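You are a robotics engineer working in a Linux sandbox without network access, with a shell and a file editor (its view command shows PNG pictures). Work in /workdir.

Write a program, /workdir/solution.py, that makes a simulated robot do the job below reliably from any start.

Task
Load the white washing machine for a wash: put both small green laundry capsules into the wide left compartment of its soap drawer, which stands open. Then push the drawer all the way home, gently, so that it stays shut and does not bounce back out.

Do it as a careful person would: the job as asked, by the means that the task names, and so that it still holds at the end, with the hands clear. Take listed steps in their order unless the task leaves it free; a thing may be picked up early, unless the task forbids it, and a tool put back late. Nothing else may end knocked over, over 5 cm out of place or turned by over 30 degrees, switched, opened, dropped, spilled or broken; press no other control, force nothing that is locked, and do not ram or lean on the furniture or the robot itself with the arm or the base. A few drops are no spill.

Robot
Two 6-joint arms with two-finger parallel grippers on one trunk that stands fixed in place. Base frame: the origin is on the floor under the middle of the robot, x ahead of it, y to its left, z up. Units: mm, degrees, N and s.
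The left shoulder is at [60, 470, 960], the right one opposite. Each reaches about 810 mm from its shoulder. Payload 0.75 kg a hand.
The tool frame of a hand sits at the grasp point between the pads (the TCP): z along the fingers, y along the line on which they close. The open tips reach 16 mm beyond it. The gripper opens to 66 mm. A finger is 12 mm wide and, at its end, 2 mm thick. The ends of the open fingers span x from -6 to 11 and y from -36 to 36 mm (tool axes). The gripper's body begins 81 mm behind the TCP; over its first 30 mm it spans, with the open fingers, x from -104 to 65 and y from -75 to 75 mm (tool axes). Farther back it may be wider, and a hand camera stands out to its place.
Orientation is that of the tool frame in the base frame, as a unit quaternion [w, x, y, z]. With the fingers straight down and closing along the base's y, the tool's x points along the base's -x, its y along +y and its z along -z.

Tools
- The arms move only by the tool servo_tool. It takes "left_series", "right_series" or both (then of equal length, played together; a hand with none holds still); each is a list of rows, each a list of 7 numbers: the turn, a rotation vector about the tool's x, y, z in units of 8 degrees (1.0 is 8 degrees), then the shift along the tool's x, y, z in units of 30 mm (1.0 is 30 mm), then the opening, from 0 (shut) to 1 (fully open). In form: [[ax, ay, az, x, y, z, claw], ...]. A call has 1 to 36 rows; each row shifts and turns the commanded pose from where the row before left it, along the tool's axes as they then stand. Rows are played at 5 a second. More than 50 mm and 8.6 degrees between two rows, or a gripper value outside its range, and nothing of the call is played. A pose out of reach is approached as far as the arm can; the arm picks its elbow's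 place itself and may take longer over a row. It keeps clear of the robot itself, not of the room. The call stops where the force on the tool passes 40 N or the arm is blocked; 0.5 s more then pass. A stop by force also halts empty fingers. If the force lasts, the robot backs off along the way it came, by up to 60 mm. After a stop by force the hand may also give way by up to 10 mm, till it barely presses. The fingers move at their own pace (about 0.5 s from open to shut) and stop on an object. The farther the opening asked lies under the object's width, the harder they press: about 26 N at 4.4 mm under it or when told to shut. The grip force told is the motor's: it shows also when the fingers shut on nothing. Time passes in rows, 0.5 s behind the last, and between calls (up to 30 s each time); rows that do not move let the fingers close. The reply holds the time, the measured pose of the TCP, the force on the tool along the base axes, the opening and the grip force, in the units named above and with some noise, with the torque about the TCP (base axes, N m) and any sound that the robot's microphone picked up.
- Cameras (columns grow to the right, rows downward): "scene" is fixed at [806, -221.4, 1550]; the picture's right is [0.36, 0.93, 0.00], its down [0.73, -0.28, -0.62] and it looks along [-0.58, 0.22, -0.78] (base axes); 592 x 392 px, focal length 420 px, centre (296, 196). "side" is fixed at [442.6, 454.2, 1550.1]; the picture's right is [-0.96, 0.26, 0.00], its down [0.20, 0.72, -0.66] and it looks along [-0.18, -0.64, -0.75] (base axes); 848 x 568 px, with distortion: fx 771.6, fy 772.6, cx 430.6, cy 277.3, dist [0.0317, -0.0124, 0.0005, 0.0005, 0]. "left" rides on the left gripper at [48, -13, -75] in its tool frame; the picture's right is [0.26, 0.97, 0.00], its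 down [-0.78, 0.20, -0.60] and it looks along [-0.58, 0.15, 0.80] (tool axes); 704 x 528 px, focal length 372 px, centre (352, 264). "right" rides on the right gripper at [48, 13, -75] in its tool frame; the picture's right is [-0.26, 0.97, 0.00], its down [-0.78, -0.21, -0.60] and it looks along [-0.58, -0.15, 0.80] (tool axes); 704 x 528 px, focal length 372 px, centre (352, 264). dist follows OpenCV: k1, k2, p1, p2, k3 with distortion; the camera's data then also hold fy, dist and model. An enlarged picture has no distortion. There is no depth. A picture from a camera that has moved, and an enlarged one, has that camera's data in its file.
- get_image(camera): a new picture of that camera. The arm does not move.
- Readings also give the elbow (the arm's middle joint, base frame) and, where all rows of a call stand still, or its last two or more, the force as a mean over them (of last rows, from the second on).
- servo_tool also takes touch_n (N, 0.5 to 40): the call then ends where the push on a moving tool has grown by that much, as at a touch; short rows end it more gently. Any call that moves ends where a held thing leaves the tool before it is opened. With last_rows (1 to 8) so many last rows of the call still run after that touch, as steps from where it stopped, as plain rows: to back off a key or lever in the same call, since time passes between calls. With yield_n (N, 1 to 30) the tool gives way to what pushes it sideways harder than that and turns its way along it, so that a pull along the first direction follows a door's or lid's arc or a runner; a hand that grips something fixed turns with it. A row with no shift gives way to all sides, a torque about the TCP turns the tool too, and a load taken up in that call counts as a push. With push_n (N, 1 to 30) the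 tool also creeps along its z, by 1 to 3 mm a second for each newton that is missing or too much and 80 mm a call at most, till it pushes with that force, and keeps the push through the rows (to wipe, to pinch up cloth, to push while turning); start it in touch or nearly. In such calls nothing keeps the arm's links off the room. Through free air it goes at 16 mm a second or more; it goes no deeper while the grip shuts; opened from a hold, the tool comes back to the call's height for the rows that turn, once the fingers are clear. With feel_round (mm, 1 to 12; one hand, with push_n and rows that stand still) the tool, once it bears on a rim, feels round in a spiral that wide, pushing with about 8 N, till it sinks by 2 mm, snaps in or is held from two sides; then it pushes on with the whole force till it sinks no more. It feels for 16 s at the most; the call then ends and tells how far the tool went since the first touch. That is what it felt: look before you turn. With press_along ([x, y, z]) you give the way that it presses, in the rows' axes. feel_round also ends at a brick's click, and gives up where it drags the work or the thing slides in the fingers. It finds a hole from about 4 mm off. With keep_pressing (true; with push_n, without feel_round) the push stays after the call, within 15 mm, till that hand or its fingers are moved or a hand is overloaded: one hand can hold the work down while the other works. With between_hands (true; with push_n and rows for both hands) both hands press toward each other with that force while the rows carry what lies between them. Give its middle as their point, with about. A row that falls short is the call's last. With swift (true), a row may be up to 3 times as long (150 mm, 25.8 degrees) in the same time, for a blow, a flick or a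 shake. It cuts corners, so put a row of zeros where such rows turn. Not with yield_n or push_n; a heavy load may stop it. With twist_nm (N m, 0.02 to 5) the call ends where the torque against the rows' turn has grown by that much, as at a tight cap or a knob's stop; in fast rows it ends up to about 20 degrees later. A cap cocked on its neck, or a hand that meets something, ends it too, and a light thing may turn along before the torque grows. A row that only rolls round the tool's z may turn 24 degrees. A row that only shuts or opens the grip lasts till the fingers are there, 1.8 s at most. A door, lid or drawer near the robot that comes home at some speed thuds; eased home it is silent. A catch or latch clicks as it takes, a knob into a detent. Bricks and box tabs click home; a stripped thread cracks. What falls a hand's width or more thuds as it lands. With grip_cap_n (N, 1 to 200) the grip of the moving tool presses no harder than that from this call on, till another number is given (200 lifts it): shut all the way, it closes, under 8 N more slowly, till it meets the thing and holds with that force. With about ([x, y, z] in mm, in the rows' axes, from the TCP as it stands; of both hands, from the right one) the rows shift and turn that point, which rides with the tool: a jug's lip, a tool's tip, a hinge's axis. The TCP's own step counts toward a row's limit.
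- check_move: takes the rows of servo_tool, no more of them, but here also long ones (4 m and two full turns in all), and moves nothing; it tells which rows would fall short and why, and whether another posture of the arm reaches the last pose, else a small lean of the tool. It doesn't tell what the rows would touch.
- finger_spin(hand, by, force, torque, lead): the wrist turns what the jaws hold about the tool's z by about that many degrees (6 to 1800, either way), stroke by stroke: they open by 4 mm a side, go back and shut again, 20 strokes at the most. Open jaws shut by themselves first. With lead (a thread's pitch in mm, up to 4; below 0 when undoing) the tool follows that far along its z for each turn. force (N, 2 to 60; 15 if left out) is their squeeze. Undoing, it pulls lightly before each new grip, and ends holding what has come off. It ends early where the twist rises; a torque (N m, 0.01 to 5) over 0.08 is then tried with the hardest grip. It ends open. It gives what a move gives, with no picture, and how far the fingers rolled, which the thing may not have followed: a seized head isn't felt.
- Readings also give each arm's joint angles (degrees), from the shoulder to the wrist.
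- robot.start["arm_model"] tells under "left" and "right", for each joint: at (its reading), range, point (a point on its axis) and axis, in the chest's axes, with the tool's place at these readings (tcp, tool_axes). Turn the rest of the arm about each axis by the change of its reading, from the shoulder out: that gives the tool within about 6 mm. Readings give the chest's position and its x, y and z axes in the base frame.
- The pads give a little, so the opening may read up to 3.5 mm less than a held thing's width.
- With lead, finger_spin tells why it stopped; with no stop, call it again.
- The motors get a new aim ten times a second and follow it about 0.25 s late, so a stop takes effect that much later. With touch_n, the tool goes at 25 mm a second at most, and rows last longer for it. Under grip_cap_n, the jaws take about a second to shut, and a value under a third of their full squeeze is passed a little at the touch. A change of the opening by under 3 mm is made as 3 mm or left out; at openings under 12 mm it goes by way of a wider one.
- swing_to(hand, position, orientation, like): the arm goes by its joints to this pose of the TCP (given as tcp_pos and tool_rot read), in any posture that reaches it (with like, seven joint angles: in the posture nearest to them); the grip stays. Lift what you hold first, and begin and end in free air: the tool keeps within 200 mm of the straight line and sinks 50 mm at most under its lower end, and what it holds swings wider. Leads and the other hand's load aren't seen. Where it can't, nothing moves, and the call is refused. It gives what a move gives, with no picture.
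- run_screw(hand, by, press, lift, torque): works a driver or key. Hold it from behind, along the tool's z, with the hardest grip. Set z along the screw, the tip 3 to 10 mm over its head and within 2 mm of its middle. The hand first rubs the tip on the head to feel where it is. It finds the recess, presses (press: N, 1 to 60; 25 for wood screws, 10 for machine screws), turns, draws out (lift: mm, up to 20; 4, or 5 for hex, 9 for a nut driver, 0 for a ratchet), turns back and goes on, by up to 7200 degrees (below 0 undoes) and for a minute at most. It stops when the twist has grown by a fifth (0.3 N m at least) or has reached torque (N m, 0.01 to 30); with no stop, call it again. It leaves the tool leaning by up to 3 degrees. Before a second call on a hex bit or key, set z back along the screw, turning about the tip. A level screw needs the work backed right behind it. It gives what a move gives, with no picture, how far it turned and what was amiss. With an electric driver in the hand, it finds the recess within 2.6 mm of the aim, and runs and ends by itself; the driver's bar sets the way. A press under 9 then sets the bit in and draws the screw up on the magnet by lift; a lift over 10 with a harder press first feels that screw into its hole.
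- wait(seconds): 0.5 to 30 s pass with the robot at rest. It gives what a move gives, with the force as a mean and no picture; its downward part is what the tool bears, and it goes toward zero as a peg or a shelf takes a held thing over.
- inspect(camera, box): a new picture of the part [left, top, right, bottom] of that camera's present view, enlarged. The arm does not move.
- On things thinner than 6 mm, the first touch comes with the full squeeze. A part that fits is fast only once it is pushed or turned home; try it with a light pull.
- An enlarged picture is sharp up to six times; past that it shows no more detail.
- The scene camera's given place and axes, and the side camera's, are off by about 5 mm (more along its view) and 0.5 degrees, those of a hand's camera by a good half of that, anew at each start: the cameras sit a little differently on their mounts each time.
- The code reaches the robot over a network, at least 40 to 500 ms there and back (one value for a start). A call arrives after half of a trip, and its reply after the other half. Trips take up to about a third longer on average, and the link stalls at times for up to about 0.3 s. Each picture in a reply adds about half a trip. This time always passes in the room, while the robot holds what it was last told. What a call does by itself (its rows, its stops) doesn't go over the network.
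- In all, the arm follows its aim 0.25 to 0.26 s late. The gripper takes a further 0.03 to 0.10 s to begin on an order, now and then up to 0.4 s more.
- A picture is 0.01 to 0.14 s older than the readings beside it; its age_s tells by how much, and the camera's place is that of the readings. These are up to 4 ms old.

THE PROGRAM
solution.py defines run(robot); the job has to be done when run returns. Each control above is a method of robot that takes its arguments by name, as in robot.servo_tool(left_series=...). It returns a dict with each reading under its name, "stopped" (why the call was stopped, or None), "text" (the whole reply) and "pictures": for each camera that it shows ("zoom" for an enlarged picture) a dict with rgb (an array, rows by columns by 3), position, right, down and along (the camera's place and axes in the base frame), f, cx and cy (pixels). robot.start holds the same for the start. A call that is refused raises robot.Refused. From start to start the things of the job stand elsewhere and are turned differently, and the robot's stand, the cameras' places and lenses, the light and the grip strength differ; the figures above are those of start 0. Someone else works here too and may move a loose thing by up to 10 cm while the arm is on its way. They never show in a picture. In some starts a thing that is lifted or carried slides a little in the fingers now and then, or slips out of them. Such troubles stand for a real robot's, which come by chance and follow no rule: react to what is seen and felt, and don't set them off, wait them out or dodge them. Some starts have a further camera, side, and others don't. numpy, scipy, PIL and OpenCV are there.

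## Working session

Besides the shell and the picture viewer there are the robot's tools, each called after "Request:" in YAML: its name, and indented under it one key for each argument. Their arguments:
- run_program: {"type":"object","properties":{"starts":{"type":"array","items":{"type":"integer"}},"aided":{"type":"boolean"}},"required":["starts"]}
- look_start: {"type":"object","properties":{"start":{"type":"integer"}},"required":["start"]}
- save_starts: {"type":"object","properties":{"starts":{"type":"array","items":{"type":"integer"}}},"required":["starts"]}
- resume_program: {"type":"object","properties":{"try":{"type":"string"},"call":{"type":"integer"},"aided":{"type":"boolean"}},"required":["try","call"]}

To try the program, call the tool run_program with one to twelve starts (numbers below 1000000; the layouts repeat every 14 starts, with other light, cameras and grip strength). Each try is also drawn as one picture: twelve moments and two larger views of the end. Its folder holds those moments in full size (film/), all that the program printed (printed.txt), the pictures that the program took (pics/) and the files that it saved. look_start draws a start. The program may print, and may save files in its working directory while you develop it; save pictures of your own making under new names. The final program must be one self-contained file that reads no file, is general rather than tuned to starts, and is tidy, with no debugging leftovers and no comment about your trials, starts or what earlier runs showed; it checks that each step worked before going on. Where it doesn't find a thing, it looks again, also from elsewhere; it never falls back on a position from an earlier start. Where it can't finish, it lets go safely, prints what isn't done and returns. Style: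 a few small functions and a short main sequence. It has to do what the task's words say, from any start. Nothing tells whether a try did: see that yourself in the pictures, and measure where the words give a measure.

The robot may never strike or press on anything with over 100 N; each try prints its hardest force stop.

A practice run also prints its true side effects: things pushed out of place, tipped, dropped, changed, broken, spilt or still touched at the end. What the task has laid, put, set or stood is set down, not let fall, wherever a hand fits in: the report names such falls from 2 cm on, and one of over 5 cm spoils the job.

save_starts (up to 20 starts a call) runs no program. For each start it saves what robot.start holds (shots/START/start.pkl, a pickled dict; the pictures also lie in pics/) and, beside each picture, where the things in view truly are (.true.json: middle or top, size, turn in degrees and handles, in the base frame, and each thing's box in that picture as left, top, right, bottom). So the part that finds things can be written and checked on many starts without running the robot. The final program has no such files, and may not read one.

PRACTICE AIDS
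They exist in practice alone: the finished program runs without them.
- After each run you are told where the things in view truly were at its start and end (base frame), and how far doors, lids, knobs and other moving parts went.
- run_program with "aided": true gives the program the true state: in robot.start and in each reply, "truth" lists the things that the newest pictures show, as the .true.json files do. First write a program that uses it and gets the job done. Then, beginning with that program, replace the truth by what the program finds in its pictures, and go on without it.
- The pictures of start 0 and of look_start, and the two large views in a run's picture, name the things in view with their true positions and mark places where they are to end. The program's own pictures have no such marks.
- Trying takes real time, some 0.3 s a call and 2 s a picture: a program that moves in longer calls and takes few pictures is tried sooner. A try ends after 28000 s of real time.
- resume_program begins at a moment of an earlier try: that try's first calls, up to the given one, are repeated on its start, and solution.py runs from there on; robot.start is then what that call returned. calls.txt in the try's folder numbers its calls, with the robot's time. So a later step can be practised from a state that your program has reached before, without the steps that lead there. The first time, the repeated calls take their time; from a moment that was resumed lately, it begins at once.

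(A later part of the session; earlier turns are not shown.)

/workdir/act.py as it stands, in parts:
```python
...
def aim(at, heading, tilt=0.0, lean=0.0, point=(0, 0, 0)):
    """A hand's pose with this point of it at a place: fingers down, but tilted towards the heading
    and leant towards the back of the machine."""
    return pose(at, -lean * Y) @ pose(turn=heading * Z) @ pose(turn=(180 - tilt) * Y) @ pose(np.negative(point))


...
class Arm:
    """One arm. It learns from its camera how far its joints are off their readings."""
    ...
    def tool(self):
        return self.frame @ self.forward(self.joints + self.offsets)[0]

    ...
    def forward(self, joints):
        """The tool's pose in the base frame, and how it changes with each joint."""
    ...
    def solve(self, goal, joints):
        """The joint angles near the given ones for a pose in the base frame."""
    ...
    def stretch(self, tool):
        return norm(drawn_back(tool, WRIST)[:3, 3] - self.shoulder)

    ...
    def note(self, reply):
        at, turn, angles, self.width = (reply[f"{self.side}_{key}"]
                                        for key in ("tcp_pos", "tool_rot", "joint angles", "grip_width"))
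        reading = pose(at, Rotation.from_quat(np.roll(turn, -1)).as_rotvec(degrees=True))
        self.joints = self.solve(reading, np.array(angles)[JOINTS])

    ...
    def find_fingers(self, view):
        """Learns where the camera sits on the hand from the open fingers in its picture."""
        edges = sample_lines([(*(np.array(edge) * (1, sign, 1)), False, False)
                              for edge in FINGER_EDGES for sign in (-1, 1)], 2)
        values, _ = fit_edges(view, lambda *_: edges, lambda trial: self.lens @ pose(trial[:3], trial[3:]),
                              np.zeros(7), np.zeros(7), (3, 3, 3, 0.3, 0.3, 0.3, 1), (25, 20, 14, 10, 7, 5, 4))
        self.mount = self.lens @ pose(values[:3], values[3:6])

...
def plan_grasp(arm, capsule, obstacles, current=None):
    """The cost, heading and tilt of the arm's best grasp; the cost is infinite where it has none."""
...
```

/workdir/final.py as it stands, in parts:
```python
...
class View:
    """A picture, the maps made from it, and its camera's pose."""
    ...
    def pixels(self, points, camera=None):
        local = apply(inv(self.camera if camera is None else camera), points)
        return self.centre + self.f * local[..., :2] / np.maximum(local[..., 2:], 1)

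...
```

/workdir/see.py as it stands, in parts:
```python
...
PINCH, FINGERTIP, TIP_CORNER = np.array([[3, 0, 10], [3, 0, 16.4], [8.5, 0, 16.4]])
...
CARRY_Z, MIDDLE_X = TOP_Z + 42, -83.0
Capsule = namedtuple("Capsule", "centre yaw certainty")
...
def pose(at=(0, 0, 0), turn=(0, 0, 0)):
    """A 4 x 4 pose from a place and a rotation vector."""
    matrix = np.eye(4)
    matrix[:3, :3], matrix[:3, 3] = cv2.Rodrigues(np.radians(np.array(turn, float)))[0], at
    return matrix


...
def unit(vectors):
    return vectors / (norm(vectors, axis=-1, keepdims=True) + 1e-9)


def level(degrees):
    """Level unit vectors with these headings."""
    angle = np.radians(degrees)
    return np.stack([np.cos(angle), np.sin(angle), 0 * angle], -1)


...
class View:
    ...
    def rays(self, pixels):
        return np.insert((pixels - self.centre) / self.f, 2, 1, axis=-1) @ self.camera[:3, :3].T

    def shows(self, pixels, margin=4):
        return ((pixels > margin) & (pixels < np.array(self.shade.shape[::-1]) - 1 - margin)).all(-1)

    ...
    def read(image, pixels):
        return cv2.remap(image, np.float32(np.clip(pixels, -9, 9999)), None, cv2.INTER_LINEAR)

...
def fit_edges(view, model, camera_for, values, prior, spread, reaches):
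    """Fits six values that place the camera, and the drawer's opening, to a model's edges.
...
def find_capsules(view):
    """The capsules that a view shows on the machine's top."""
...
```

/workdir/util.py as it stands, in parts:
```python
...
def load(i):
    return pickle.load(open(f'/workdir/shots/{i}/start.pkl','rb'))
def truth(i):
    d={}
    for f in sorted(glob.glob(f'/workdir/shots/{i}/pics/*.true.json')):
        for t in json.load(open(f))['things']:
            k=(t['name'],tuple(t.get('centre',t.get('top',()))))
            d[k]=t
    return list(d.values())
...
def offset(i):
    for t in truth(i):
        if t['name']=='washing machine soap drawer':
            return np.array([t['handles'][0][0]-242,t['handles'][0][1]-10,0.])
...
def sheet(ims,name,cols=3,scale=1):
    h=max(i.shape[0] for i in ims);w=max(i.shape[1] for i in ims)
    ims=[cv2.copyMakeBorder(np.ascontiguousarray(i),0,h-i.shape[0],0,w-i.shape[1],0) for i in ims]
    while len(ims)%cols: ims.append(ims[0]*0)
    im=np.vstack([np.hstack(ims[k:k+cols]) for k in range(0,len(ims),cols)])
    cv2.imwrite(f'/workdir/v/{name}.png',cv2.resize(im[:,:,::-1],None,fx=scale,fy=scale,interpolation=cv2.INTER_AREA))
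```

View /workdir/runs/006_start0/film.png

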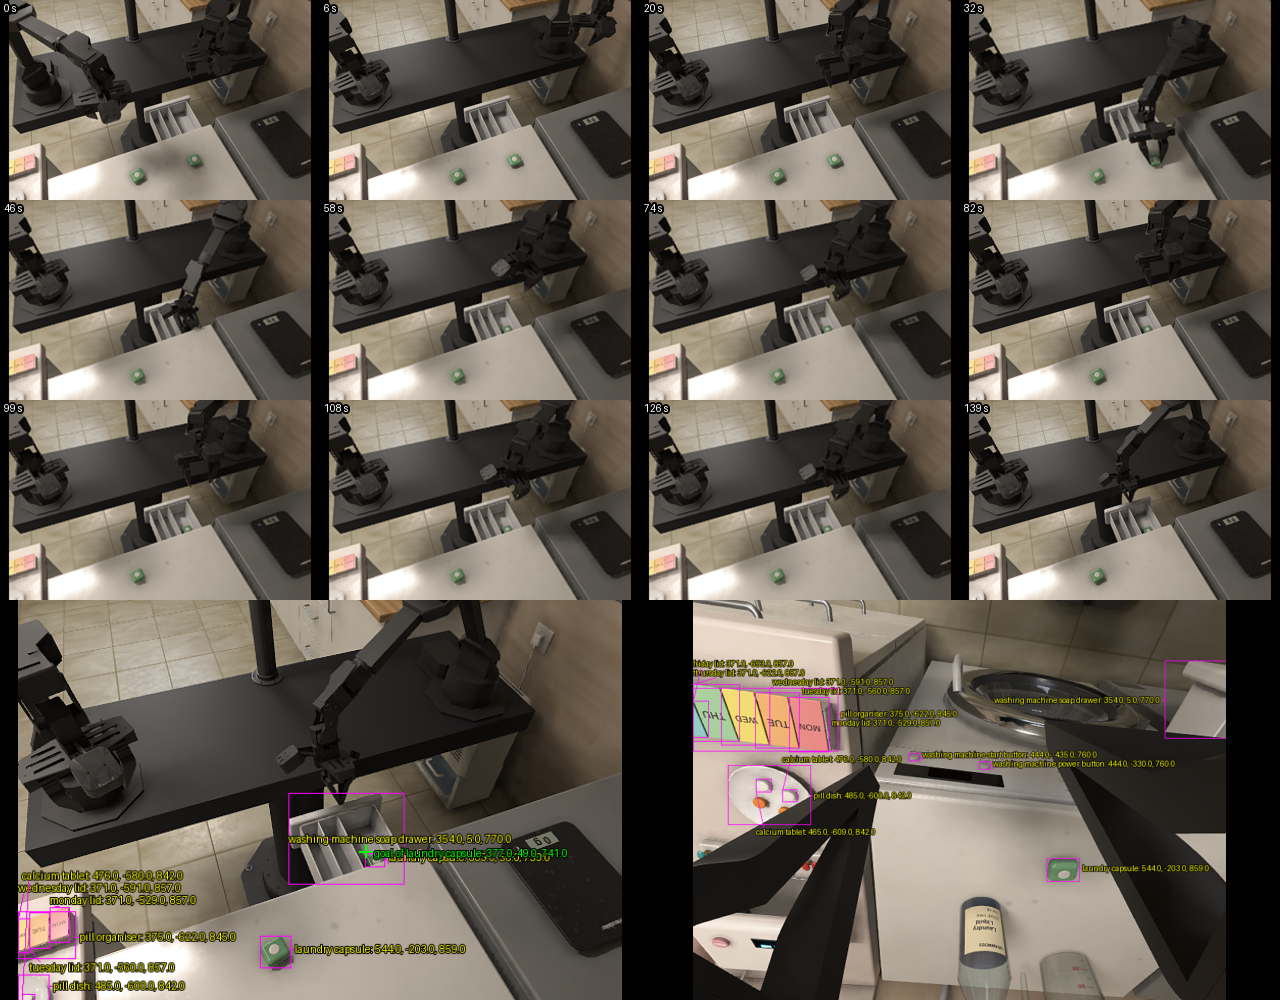

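```bash
cd /workdir && cat > rl.py <<'E'
import pickle,glob,sys,numpy as np,cv2,util
from final import *
np.set_printoptions(precision=1,suppress=True,linewidth=220)
O=np.array([448.7,47.9,0])
def rd(run): return pickle.load(open(glob.glob(f'/workdir/runs/{run}*/log.pkl')[0],'rb'))
def looks(L):
    out=[]
    for e in L:
        if e[0]=='look':
            d=e[1];r=L[d['call']][3];p=r['pictures'][d['side']];out.append(dict(d,pic=p,truth=r.get('truth')))
    return out
def overlay(p,camera,opening,k=1.0,model=machine_edges):
    v=View(p);v.camera=camera;E=model(v.eye,opening);im=cv2.resize(p['rgb'],None,fx=k,fy=k)
    for (u,w),r in zip(v.pixels(E.points),E.ridge):
        if abs(u)<3000 and abs(w)<3000: cv2.circle(im,(int((u+.5)*k),int((w+.5)*k)),1,(255,0,0) if r else (0,0,255),-1)
    return im
E
python -c "
from rl import *
s,L=rd('006');K=looks(L)
ims=[overlay(K[i]['pic'],K[i]['camera'],o) for i,o in ((0,166),(1,166),(2,166),(5,165.5),(6,164.6),(7,164.5))]
util.sheet(ims,'a',3,.9)"
```

```text
(no output)
```

View /workdir/v/a.png

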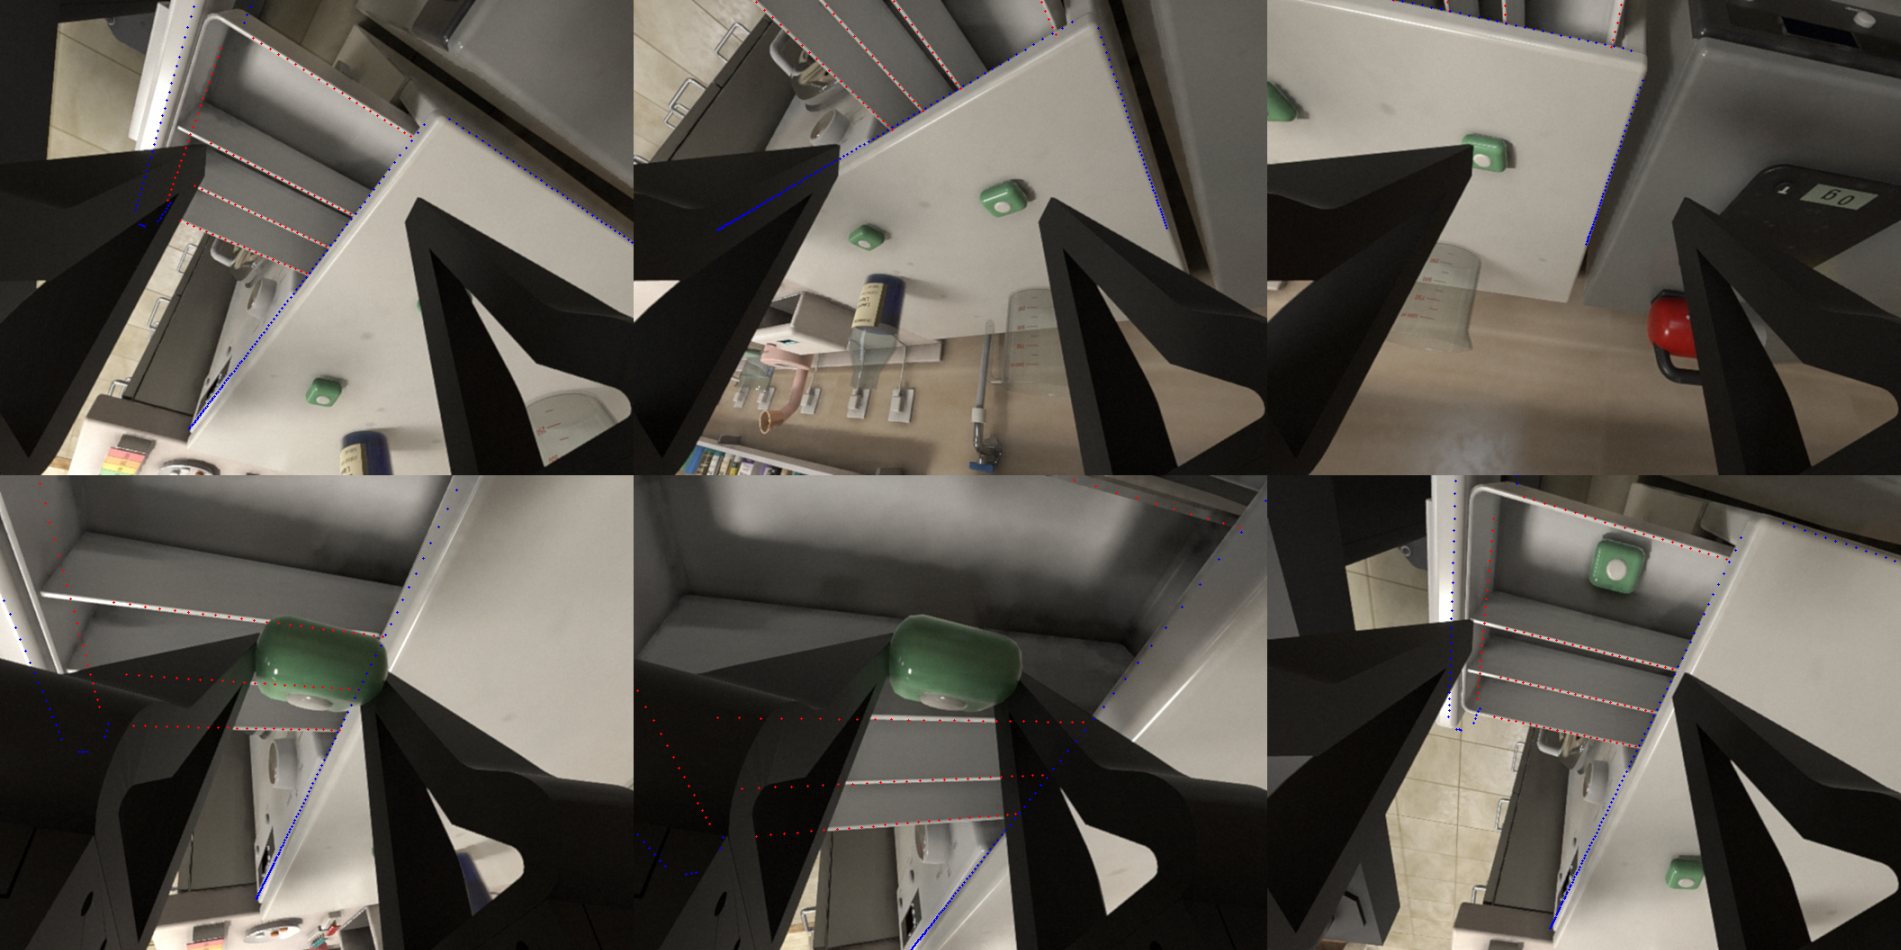

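```bash
cd /workdir && cat > t5.py <<'E'
from rl import *
s,L=rd('006');K=looks(L)
class R: start=s
a=Arm(R,'left');a.frame=inv(pose(O));a.joints=K[0]['joints'];v=View(K[0]['pic']);a.find_fingers(v)
def cf(o): return a.frame@a.forward(a.joints+o)[0]@a.mount
ims=[]
for i in (0,7,5,6,1,2):
    a.joints=K[i]['joints'];v=View(K[i]['pic']);res=[]
    for dx in range(-24,25,8):
        o=a.solve(pose(dx*X)@a.forward(a.joints+a.offsets)[0],a.joints)-a.joints
        val,sup=fit_edges(v,machine_edges,cf,np.r_[o,180],np.r_[a.offsets,180],(1.5,1.5,1.5,4,4,4,1) if i==0 else (.5,.5,.5,1,1,1,1),(18,14,10,7,5,4) if i==0 else (10,7,5,4))
        res.append((sup,*val))
    print(i,np.round([r[0] for r in res]));b=np.array(max(res));print(b,cf(b[1:7])[:3,3],cf(a.offsets)[:3,3])
    if i==0:a.offsets=b[1:7]
    ims.append(overlay(K[i]['pic'],cf(b[1:7]),b[7]))
util.sheet(ims,'a',3,.9)
E
python t5.py
```

```text
0 [132. 137. 170. 166. 157. 143. 124.]
[170.   -0.1  -0.5   0.5   1.   -0.2   0.1 180.5] [-102.9   87.8 1076.5] [-100.7   87.2 1075.1]
7 [104. 115. 111. 168. 136. 128. 100.]
[168.3  -0.2  -0.3   0.4   1.   -0.4  -0.5 179.9] [ -91.6   66.3 1054. ] [ -93.2   66.7 1055.3]
5 [44. 55. 36. 92. 42. 50. 39.]
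[ 92.3  -0.1  -0.2   0.3   0.7  -0.3  -0.  180.1] [-87.2  51.7 971.4] [-88.7  52.4 972.7]
6 [52. 50. 53. 81. 69. 42. 32.]
[ 80.6  -0.2  -0.2   0.3   0.8  -0.3   0.5 180. ] [-88.   51.5 902.6] [-89.2  51.7 904. ]
1 [105. 112. 109. 128. 129.  92.  85.]
[129.3  -0.   -0.6   0.4   0.7  -0.1  -0.  180. ] [-127.8   81.2 1075.9] [-127.6   81.  1074.7]
2 [60. 60. 73. 73. 48. 45. 73.]
[ 73.5  -0.1  -0.3   0.6   1.   -0.4  -0.2 180. ] [-146.1   23.  1080.6] [-146.4   23.3 1082.8]
```

View /workdir/v/a.png

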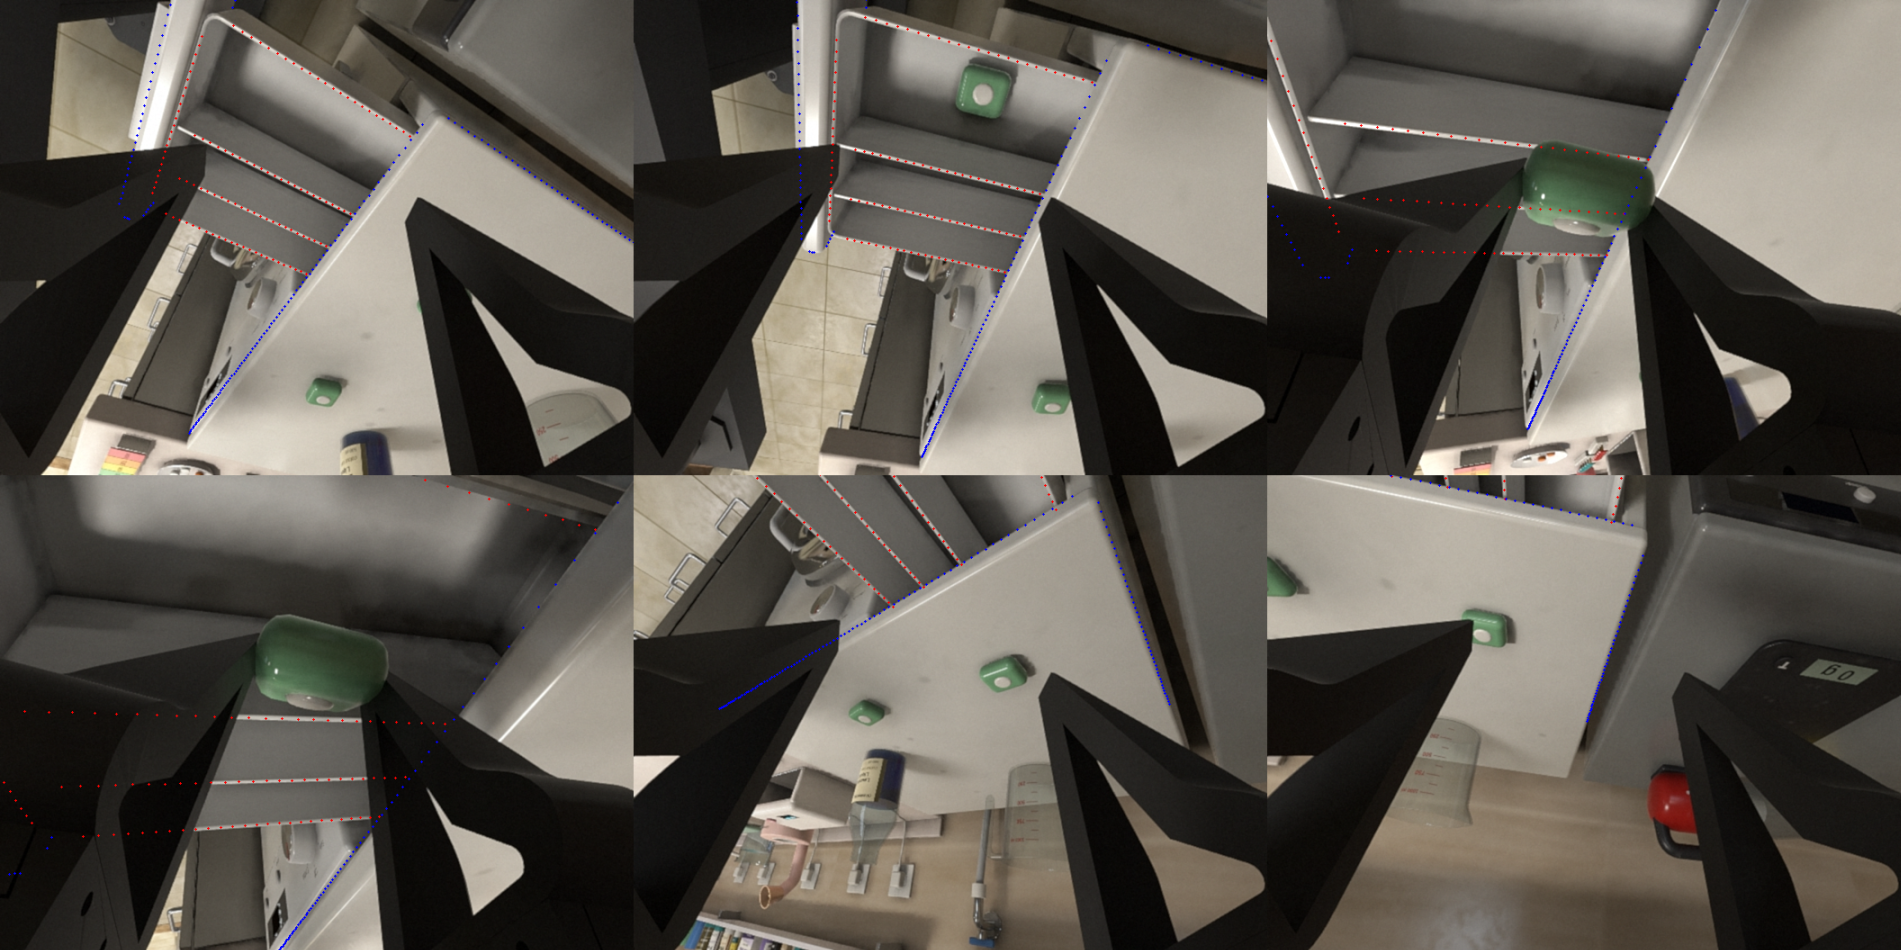

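```bash
cd /workdir && cat > t6.py <<'E'
from rl import *
from scipy.optimize import least_squares
np.set_printoptions(precision=2)
s,L=rd('006');K=looks(L)
class R: start=s
a=Arm(R,'left');a.frame=inv(pose(O));a.joints=K[0]['joints'];v=View(K[0]['pic']);a.find_fingers(v)
a.offsets=np.array([-.1,-.4,.45,.9,-.25,0])
caps=[(np.array([561,-9,859])-O,90),(np.array([544,-203,859])-O,101)]
obs=[];ims=[]
for i in (1,2,3,4,7):
    a.joints=K[i]['joints'];v=View(K[i]['pic']);v.camera=a.tool@a.mount
    print(i,[(c.centre,round(c.yaw),round(c.certainty,2)) for c in find_capsules(v)])
    for c,yaw in (caps if i<7 else [(np.array([399-7,56,750])-O,1)]):
        u=v.pixels(c)
        if not v.shows(u,30): continue
        r=int(36*v.f/norm(c-v.eye));u0=np.maximum(u.astype(int)-r,0)
        big=cv2.resize(v.green[u0[1]:u0[1]+2*r,u0[0]:u0[0]+2*r],None,fx=4,fy=4)
        pts=(np.argwhere(big>.11)[:,::-1]+.5)/4-.5+u0
        out=level(np.arange(0,360,5))[:,:2];t=pts[(pts@out.T).argmax(0)]
        if (v.read(v.dark,(t+2*out)[None])>.5).mean()>.1: continue
        n=unit(np.cross(v.rays(t+out@[[0,1],[-1,0]]),v.rays(t)));obs.append((v.eye,n,c,yaw,i,v,u0,r))
def ext(x,n,yaw):
    ax=np.array([level(yaw),level(yaw+90),Z]);m=n@ax.T
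    return abs(m)@(x[:3]-x[3])+x[3]+m[:,2]*x[4]
def res(x,full=False):
    o=[]
    for k,(e,n,c,yaw,*_) in enumerate(obs):
        w=x[5+4*k:9+4*k];o.append(n@(c+w[:3]-e)+ext(x,n,yaw+w[3]))
        if not full:o.append(w/[2,2,1,2]*.5)
    return o if full else np.concatenate(o)
f=least_squares(res,np.r_[21,19,8.5,7,0,np.zeros(4*len(obs))],loss='soft_l1',f_scale=.3)
print(f.x[:5]);print(np.c_[[o[4] for o in obs],f.x[5:].reshape(-1,4),[np.std(r) for r in res(f.x,True)]])
E
python t6.py; python -c "
from rl import *
s,L=rd('006');K=looks(L)
util.sheet([K[i]['pic']['rgb'][:330,100:600] for i in (3,4,5)],'a',3,1.2)"
```

```text
1 [(array([123.64, -64.3 , 848.16]), 90, np.float64(0.85)), (array([ 106.73, -268.32,  848.49]), 105, np.float64(0.72))]
2 [(array([  99.91, -256.71,  858.43]), 105, np.float64(0.41)), (array([124.74, -61.69, 851.26]), 88, np.float64(0.7))]
3 [(array([116.62, -61.35, 856.3 ]), 89, np.float64(0.93))]
4 [(array([116.64, -60.47, 857.72]), 89, np.float64(0.78))]
7 [(array([ 103.91, -260.29,  852.77]), 100, np.float64(0.55))]
[19.15 17.22  7.82  6.44  4.24]
[[ 1.   -6.27  2.83  0.78  0.09  0.22]
 [ 1.    0.57 -1.14 -4.59  0.13  0.18]
 [ 3.   -8.32 -2.14  0.12 -0.83  0.17]]
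```

View /workdir/v/a.png

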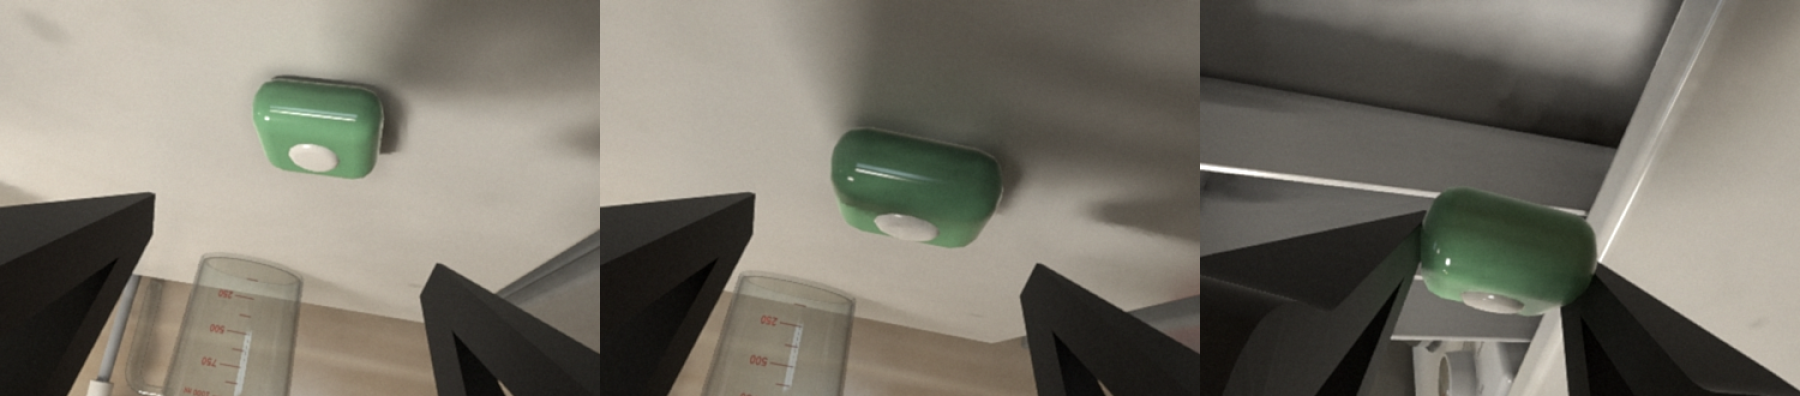

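```bash
cd /workdir && cat > t7.py <<'E'
from rl import *
np.set_printoptions(precision=2,linewidth=200,formatter={'float':lambda x:'%5.2f'%x})
s,L=rd(sys.argv[1]);side=sys.argv[2]
class R: start=s
a=Arm(R,side);C=pose((2,-2,4))@a.forward(a.joints)[0];C[:3,:3]=np.diag([-1,1,-1.]);qc=a.solve(C,a.joints);n=0
for e in L:
    if e[0]!='call':continue
    n+=1
    if e[1]!='servo_tool' or side+'_series' not in e[2]:continue
    q0=a.joints;tr=[qc]
    for w in e[2][side+'_series']:
        C=C@pose(np.array(w[3:6])*30,np.array(w[:3])*8);qc=a.solve(C,qc);tr.append(qc)
    a.note(e[3]);tr=np.array(tr)
    if n<int(sys.argv[3]):print('#%2d'%n,'%2d'%len(tr),'dq',(a.joints-q0).round(1),'last',tr[-1]-tr[max(-3,-len(tr))],'lag',qc-a.joints)
E
python t7.py 006 left 47
```

```text
# 1 15 dq [-32.50 -40.30 42.30  0.60 -2.40 -52.40] last [-7.26 -4.11  2.88  0.19  1.19 -10.10] lag [ 0.25 -0.63  0.27 -0.10 -0.50  0.33]
# 5 17 dq [30.60 48.00 -50.50 -1.10  3.00 -24.60] last [ 2.00  7.68 -11.03 -0.11  3.33 -4.89] lag [ 0.01  0.45 -0.84  0.01 -0.18 -0.19]
# 7 10 dq [ 0.30 -13.70 19.40 -0.60 -29.10 25.00] last [ 0.45 -2.70  3.90 -1.26 -6.56  6.40] lag [ 0.03 -1.25 -0.43 -0.15 -0.51  0.32]
# 9 13 dq [ 7.40  5.20 -9.30 -20.30 13.00 55.80] last [ 0.93  1.71 -2.79 -2.29  3.65  8.10] lag [ 0.08  0.94 -1.42 -0.49  0.18  0.37]
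#13 11 dq [-3.90 21.30 -5.70 -23.40 -33.50  7.30] last [-0.97  5.37 -3.15 -5.93 -5.73  2.80] lag [-0.33  0.94 -1.77 -0.18 -0.33  0.10]
#15  4 dq [-0.30 11.70 -15.30 -0.90  7.50  4.30] last [-0.16  8.11 -11.05  0.27  5.59  2.06] lag [-0.26  1.08 -2.61  0.45  0.81 -0.31]
#17  6 dq [-1.90  7.00 -9.30  2.20  0.60 -3.60] last [-0.69  2.90 -4.02  1.10  0.93 -1.89] lag [-0.26  1.50 -3.53  1.04  1.15 -1.45]
#18  2 dq [ 0.00 -0.00  0.10 -0.30 -0.10 -0.00] last [ 0.24 -1.91  1.54 -0.35 -0.80  0.49] lag [-0.06 -0.41 -2.10  0.94  0.46 -0.94]
#19  2 dq [-0.00 -0.60  1.20 -0.20 -0.70  0.20] last [ 0.08 -0.67  1.29  0.20 -0.37  0.32] lag [ 0.04 -0.45 -2.05  1.35  0.76 -0.79]
#20  3 dq [-0.10 -0.20  0.30  0.20  0.10  0.00] last [ 0.00  0.00  0.00  0.00  0.00  0.00] lag [ 0.14 -0.24 -2.34  1.16  0.62 -0.82]
#21  6 dq [ 1.20 -3.80  4.40  0.20  1.30  0.60] last [ 0.48 -2.10  1.94 -0.10  0.42  0.32] lag [ 0.10 -1.94 -1.27  0.21  0.49 -0.31]
#22 24 dq [ 1.60 -23.50 27.60 35.50  9.70 -98.20] last [ 2.83 -1.27  2.04 -3.19  1.24 -3.01] lag [ 0.11 -1.69 -0.69 -0.30  0.54 -0.13]
#24 10 dq [ 0.20  4.30  4.50 -1.20 -8.40  1.30] last [ 0.01  1.44  0.57 -0.27 -1.79  0.25] lag [-0.04  0.87 -0.85 -0.20 -0.38 -0.04]
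#25  3 dq [ 0.00  1.20 -0.00  0.10 -0.60 -0.30] last [-0.24  1.18 -0.66  0.31 -0.54 -0.41] lag [-0.31  0.86 -1.48  0.02 -0.31 -0.13]
#27 10 dq [-0.30  6.80  1.30 -1.50 -7.90  2.40] last [-0.07  1.62  0.05 -0.20 -1.61  0.45] lag [-0.33  0.78 -0.77  0.37 -0.21 -0.15]
#28  2 dq [-0.10 -0.10  0.80  0.60 -0.70 -0.40] last [-0.03 -1.81  0.72  0.64 -0.45 -0.37] lag [-0.24 -0.92 -0.84  0.42  0.04 -0.10]
#29  2 dq [-0.00  0.10 -0.40  0.60  0.60  0.10] last [ 0.23 -0.21 -1.00  0.06  0.69  0.35] lag [ 0.02 -1.20 -1.48 -0.13  0.16  0.17]
#30  3 dq [ 0.00 -0.00 -0.10 -0.00 -0.00  0.00] last [ 0.00  0.00  0.00  0.00  0.00  0.00] lag [ 0.01 -1.17 -1.41 -0.10  0.17  0.14]
#31 15 dq [ 0.10 -11.80 -5.50  1.90 16.90 -3.30] last [ 0.01 -1.29 -1.54  0.18  2.78 -0.47] lag [-0.03 -1.52 -1.75  0.04  0.79 -0.37]
#32  5 dq [-0.00 -2.90 -7.30  0.60 10.30 -1.40] last [ 0.00 -1.16 -4.04  0.27  5.16 -0.67] lag [-0.02 -1.47 -1.65  0.12  0.54 -0.33]
#33  3 dq [ 0.00 -0.10 -0.40 -0.10  0.30 -0.30] last [ 0.00  0.00  0.00  0.00  0.00  0.00] lag [-0.06 -1.38 -1.29  0.21  0.19 -0.01]
#34  5 dq [-2.20  4.40 -10.80  6.90 20.90 -2.60] last [-1.07  2.58 -5.44  3.12 10.18 -0.90] lag [-0.21  0.69 -1.38  0.12  0.16 -0.07]
#36  5 dq [-0.90 -5.70  5.30 -0.60  0.90 14.10] last [-0.53 -2.96  2.44 -0.36  0.44  6.98] lag [-0.38 -1.55 -0.42 -0.03  0.19  0.25]
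#38 10 dq [-1.20 -14.00 18.60 -0.10 -30.40 24.30] last [ 0.44 -2.63  3.89 -1.17 -6.97  6.19] lag [ 0.05 -1.41 -0.19 -0.08 -0.62  0.28]
#40 13 dq [ 7.60  5.70 -9.00 -20.60 12.90 56.00] last [ 0.95  1.81 -2.75 -2.20  3.68  7.99] lag [ 0.03  0.90 -1.60 -0.25  0.50  0.08]
#44  2 dq [ 0.00  0.10 -0.20  0.00  0.10 -0.00] last [ 0.00  0.00  0.00  0.00  0.00  0.00] lag [ 0.02  0.83 -1.44 -0.26  0.41  0.11]
#45  3 dq [ 0.00  0.00 -0.10  0.00  0.00 -0.00] last [ 0.00  0.00  0.00  0.00  0.00  0.00] lag [ 0.00  0.79 -1.37 -0.26  0.37  0.11]
#46 24 dq [-5.30 14.90 -16.20 20.40 16.60 -93.60] last [ 0.31  2.31 -2.95  0.31  3.05 -7.24] lag [-0.02  0.67 -1.31  0.11  0.18 -0.33]
```

```bash
cd /workdir && cat > t8.py <<'E'
from rl import *
for i in range(14):
    s=util.load(i);o=O+util.offset(i);T=util.truth(i)
    class R: start=s
    arms=[Arm(R,h) for h in('left','right')]
    for a in arms:a.frame=inv(pose(o))
    out=f'{i:2d} {util.offset(i)[:2]}'
    for a in arms:
        out+=f' {a.side[0]}:'+'/'.join('%d'%a.stretch(aim((-107,-.55*t*a.sign,CARRY_Z),-90*a.sign,t,14,PINCH)) for t in (8,20))
    for t in T:
        if t['name']=='laundry capsule':
            c=Capsule(np.array(t['centre'])-o,t['yaw'],1);out+=f' | {c.centre[:2].round()}'
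            for a in arms:
                p=plan_grasp(a,c,np.zeros((0,4)));out+=f' {a.side[0]}{p[0]:.1f}@{p[2]}' if p[0]<99 else f' {a.side[0]}-'
    out+=' | '+' '.join(f"{t['name'].split()[-1]}{(np.array(t['centre'])-o)[:2].round()}" for t in T if 'jug' in t['name'] and 'centre' in t and 'inside' not in t['name'])
    print(out)
E
python t8.py
```

```text
 0 [0. 0.] l:481/450 r:563/530 | [112. -57.] l4.2@43 r2.9@38 | [  95. -251.] l- r0.2@28 | 
 1 [50. 50.] l:468/440 r:628/596 | [ 119. -161.] l- r2.7@38 | [  71. -283.] l- r0.6@28 | 
 2 [   0. -100.] l:567/534 r:477/446 | [226. -82.] l- r4.6@48 | [  97. -251.] l- r0.2@28 | 
 3 [50. 50.] l:468/441 r:628/596 | [126. -39.] l1.0@38 r- | [  70. -166.] l- r0.1@28 | 
 4 [ 0. 50.] l:440/410 r:607/574 | [183. -15.] l4.6@43 r- | [ 145. -236.] l- r0.6@28 | jug[301. -95.]
 5 [  0. 100.] l:401/373 r:653/619 | [154. -27.] l0.9@28 r- | [ 106. -247.] l- r0.3@28 | jug[ 223. -158.]
 6 [ 0. 50.] l:440/410 r:608/574 | [166.   4.] l0.2@28 r- | [ 110. -193.] l- r0.8@28 | jug[ 225. -158.]
 7 [  0. 100.] l:402/373 r:653/619 | [230. -15.] l2.4@43 r- | [  60. -163.] l0.7@28 r0.5@28 | jug[ 301. -198.]
 8 [ 0. 50.] l:440/410 r:608/574 | [133.  28.] l0.4@28 r- | [  44. -111.] l0.2@28 r0.2@28 | jug[ 246. -158.]
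 9 [  0. 200.] l:334/311 r:745/710 | [255.   0.] l1.2@33 r- | [ 215. -180.] l3.5@48 r- | 
10 [0. 0.] l:481/450 r:563/530 | [199.  30.] l2.1@38 r- | [  68. -195.] l- r0.2@28 | jug[ 225. -158.]
11 [  0. 100.] l:401/373 r:653/619 | [198.  17.] l0.2@28 r- | [  95. -194.] l6.2@48 r1.0@28 | 
12 [ 0. 50.] l:440/410 r:607/574 | [103.  17.] l0.0@28 r- | [  52. -166.] l1.2@38 r0.1@28 | jug[ 213. -158.]
13 [ 0. 50.] l:440/410 r:608/574 | [175.  11.] l0.2@28 r- | [ 128. -168.] l- r1.4@33 | 
```

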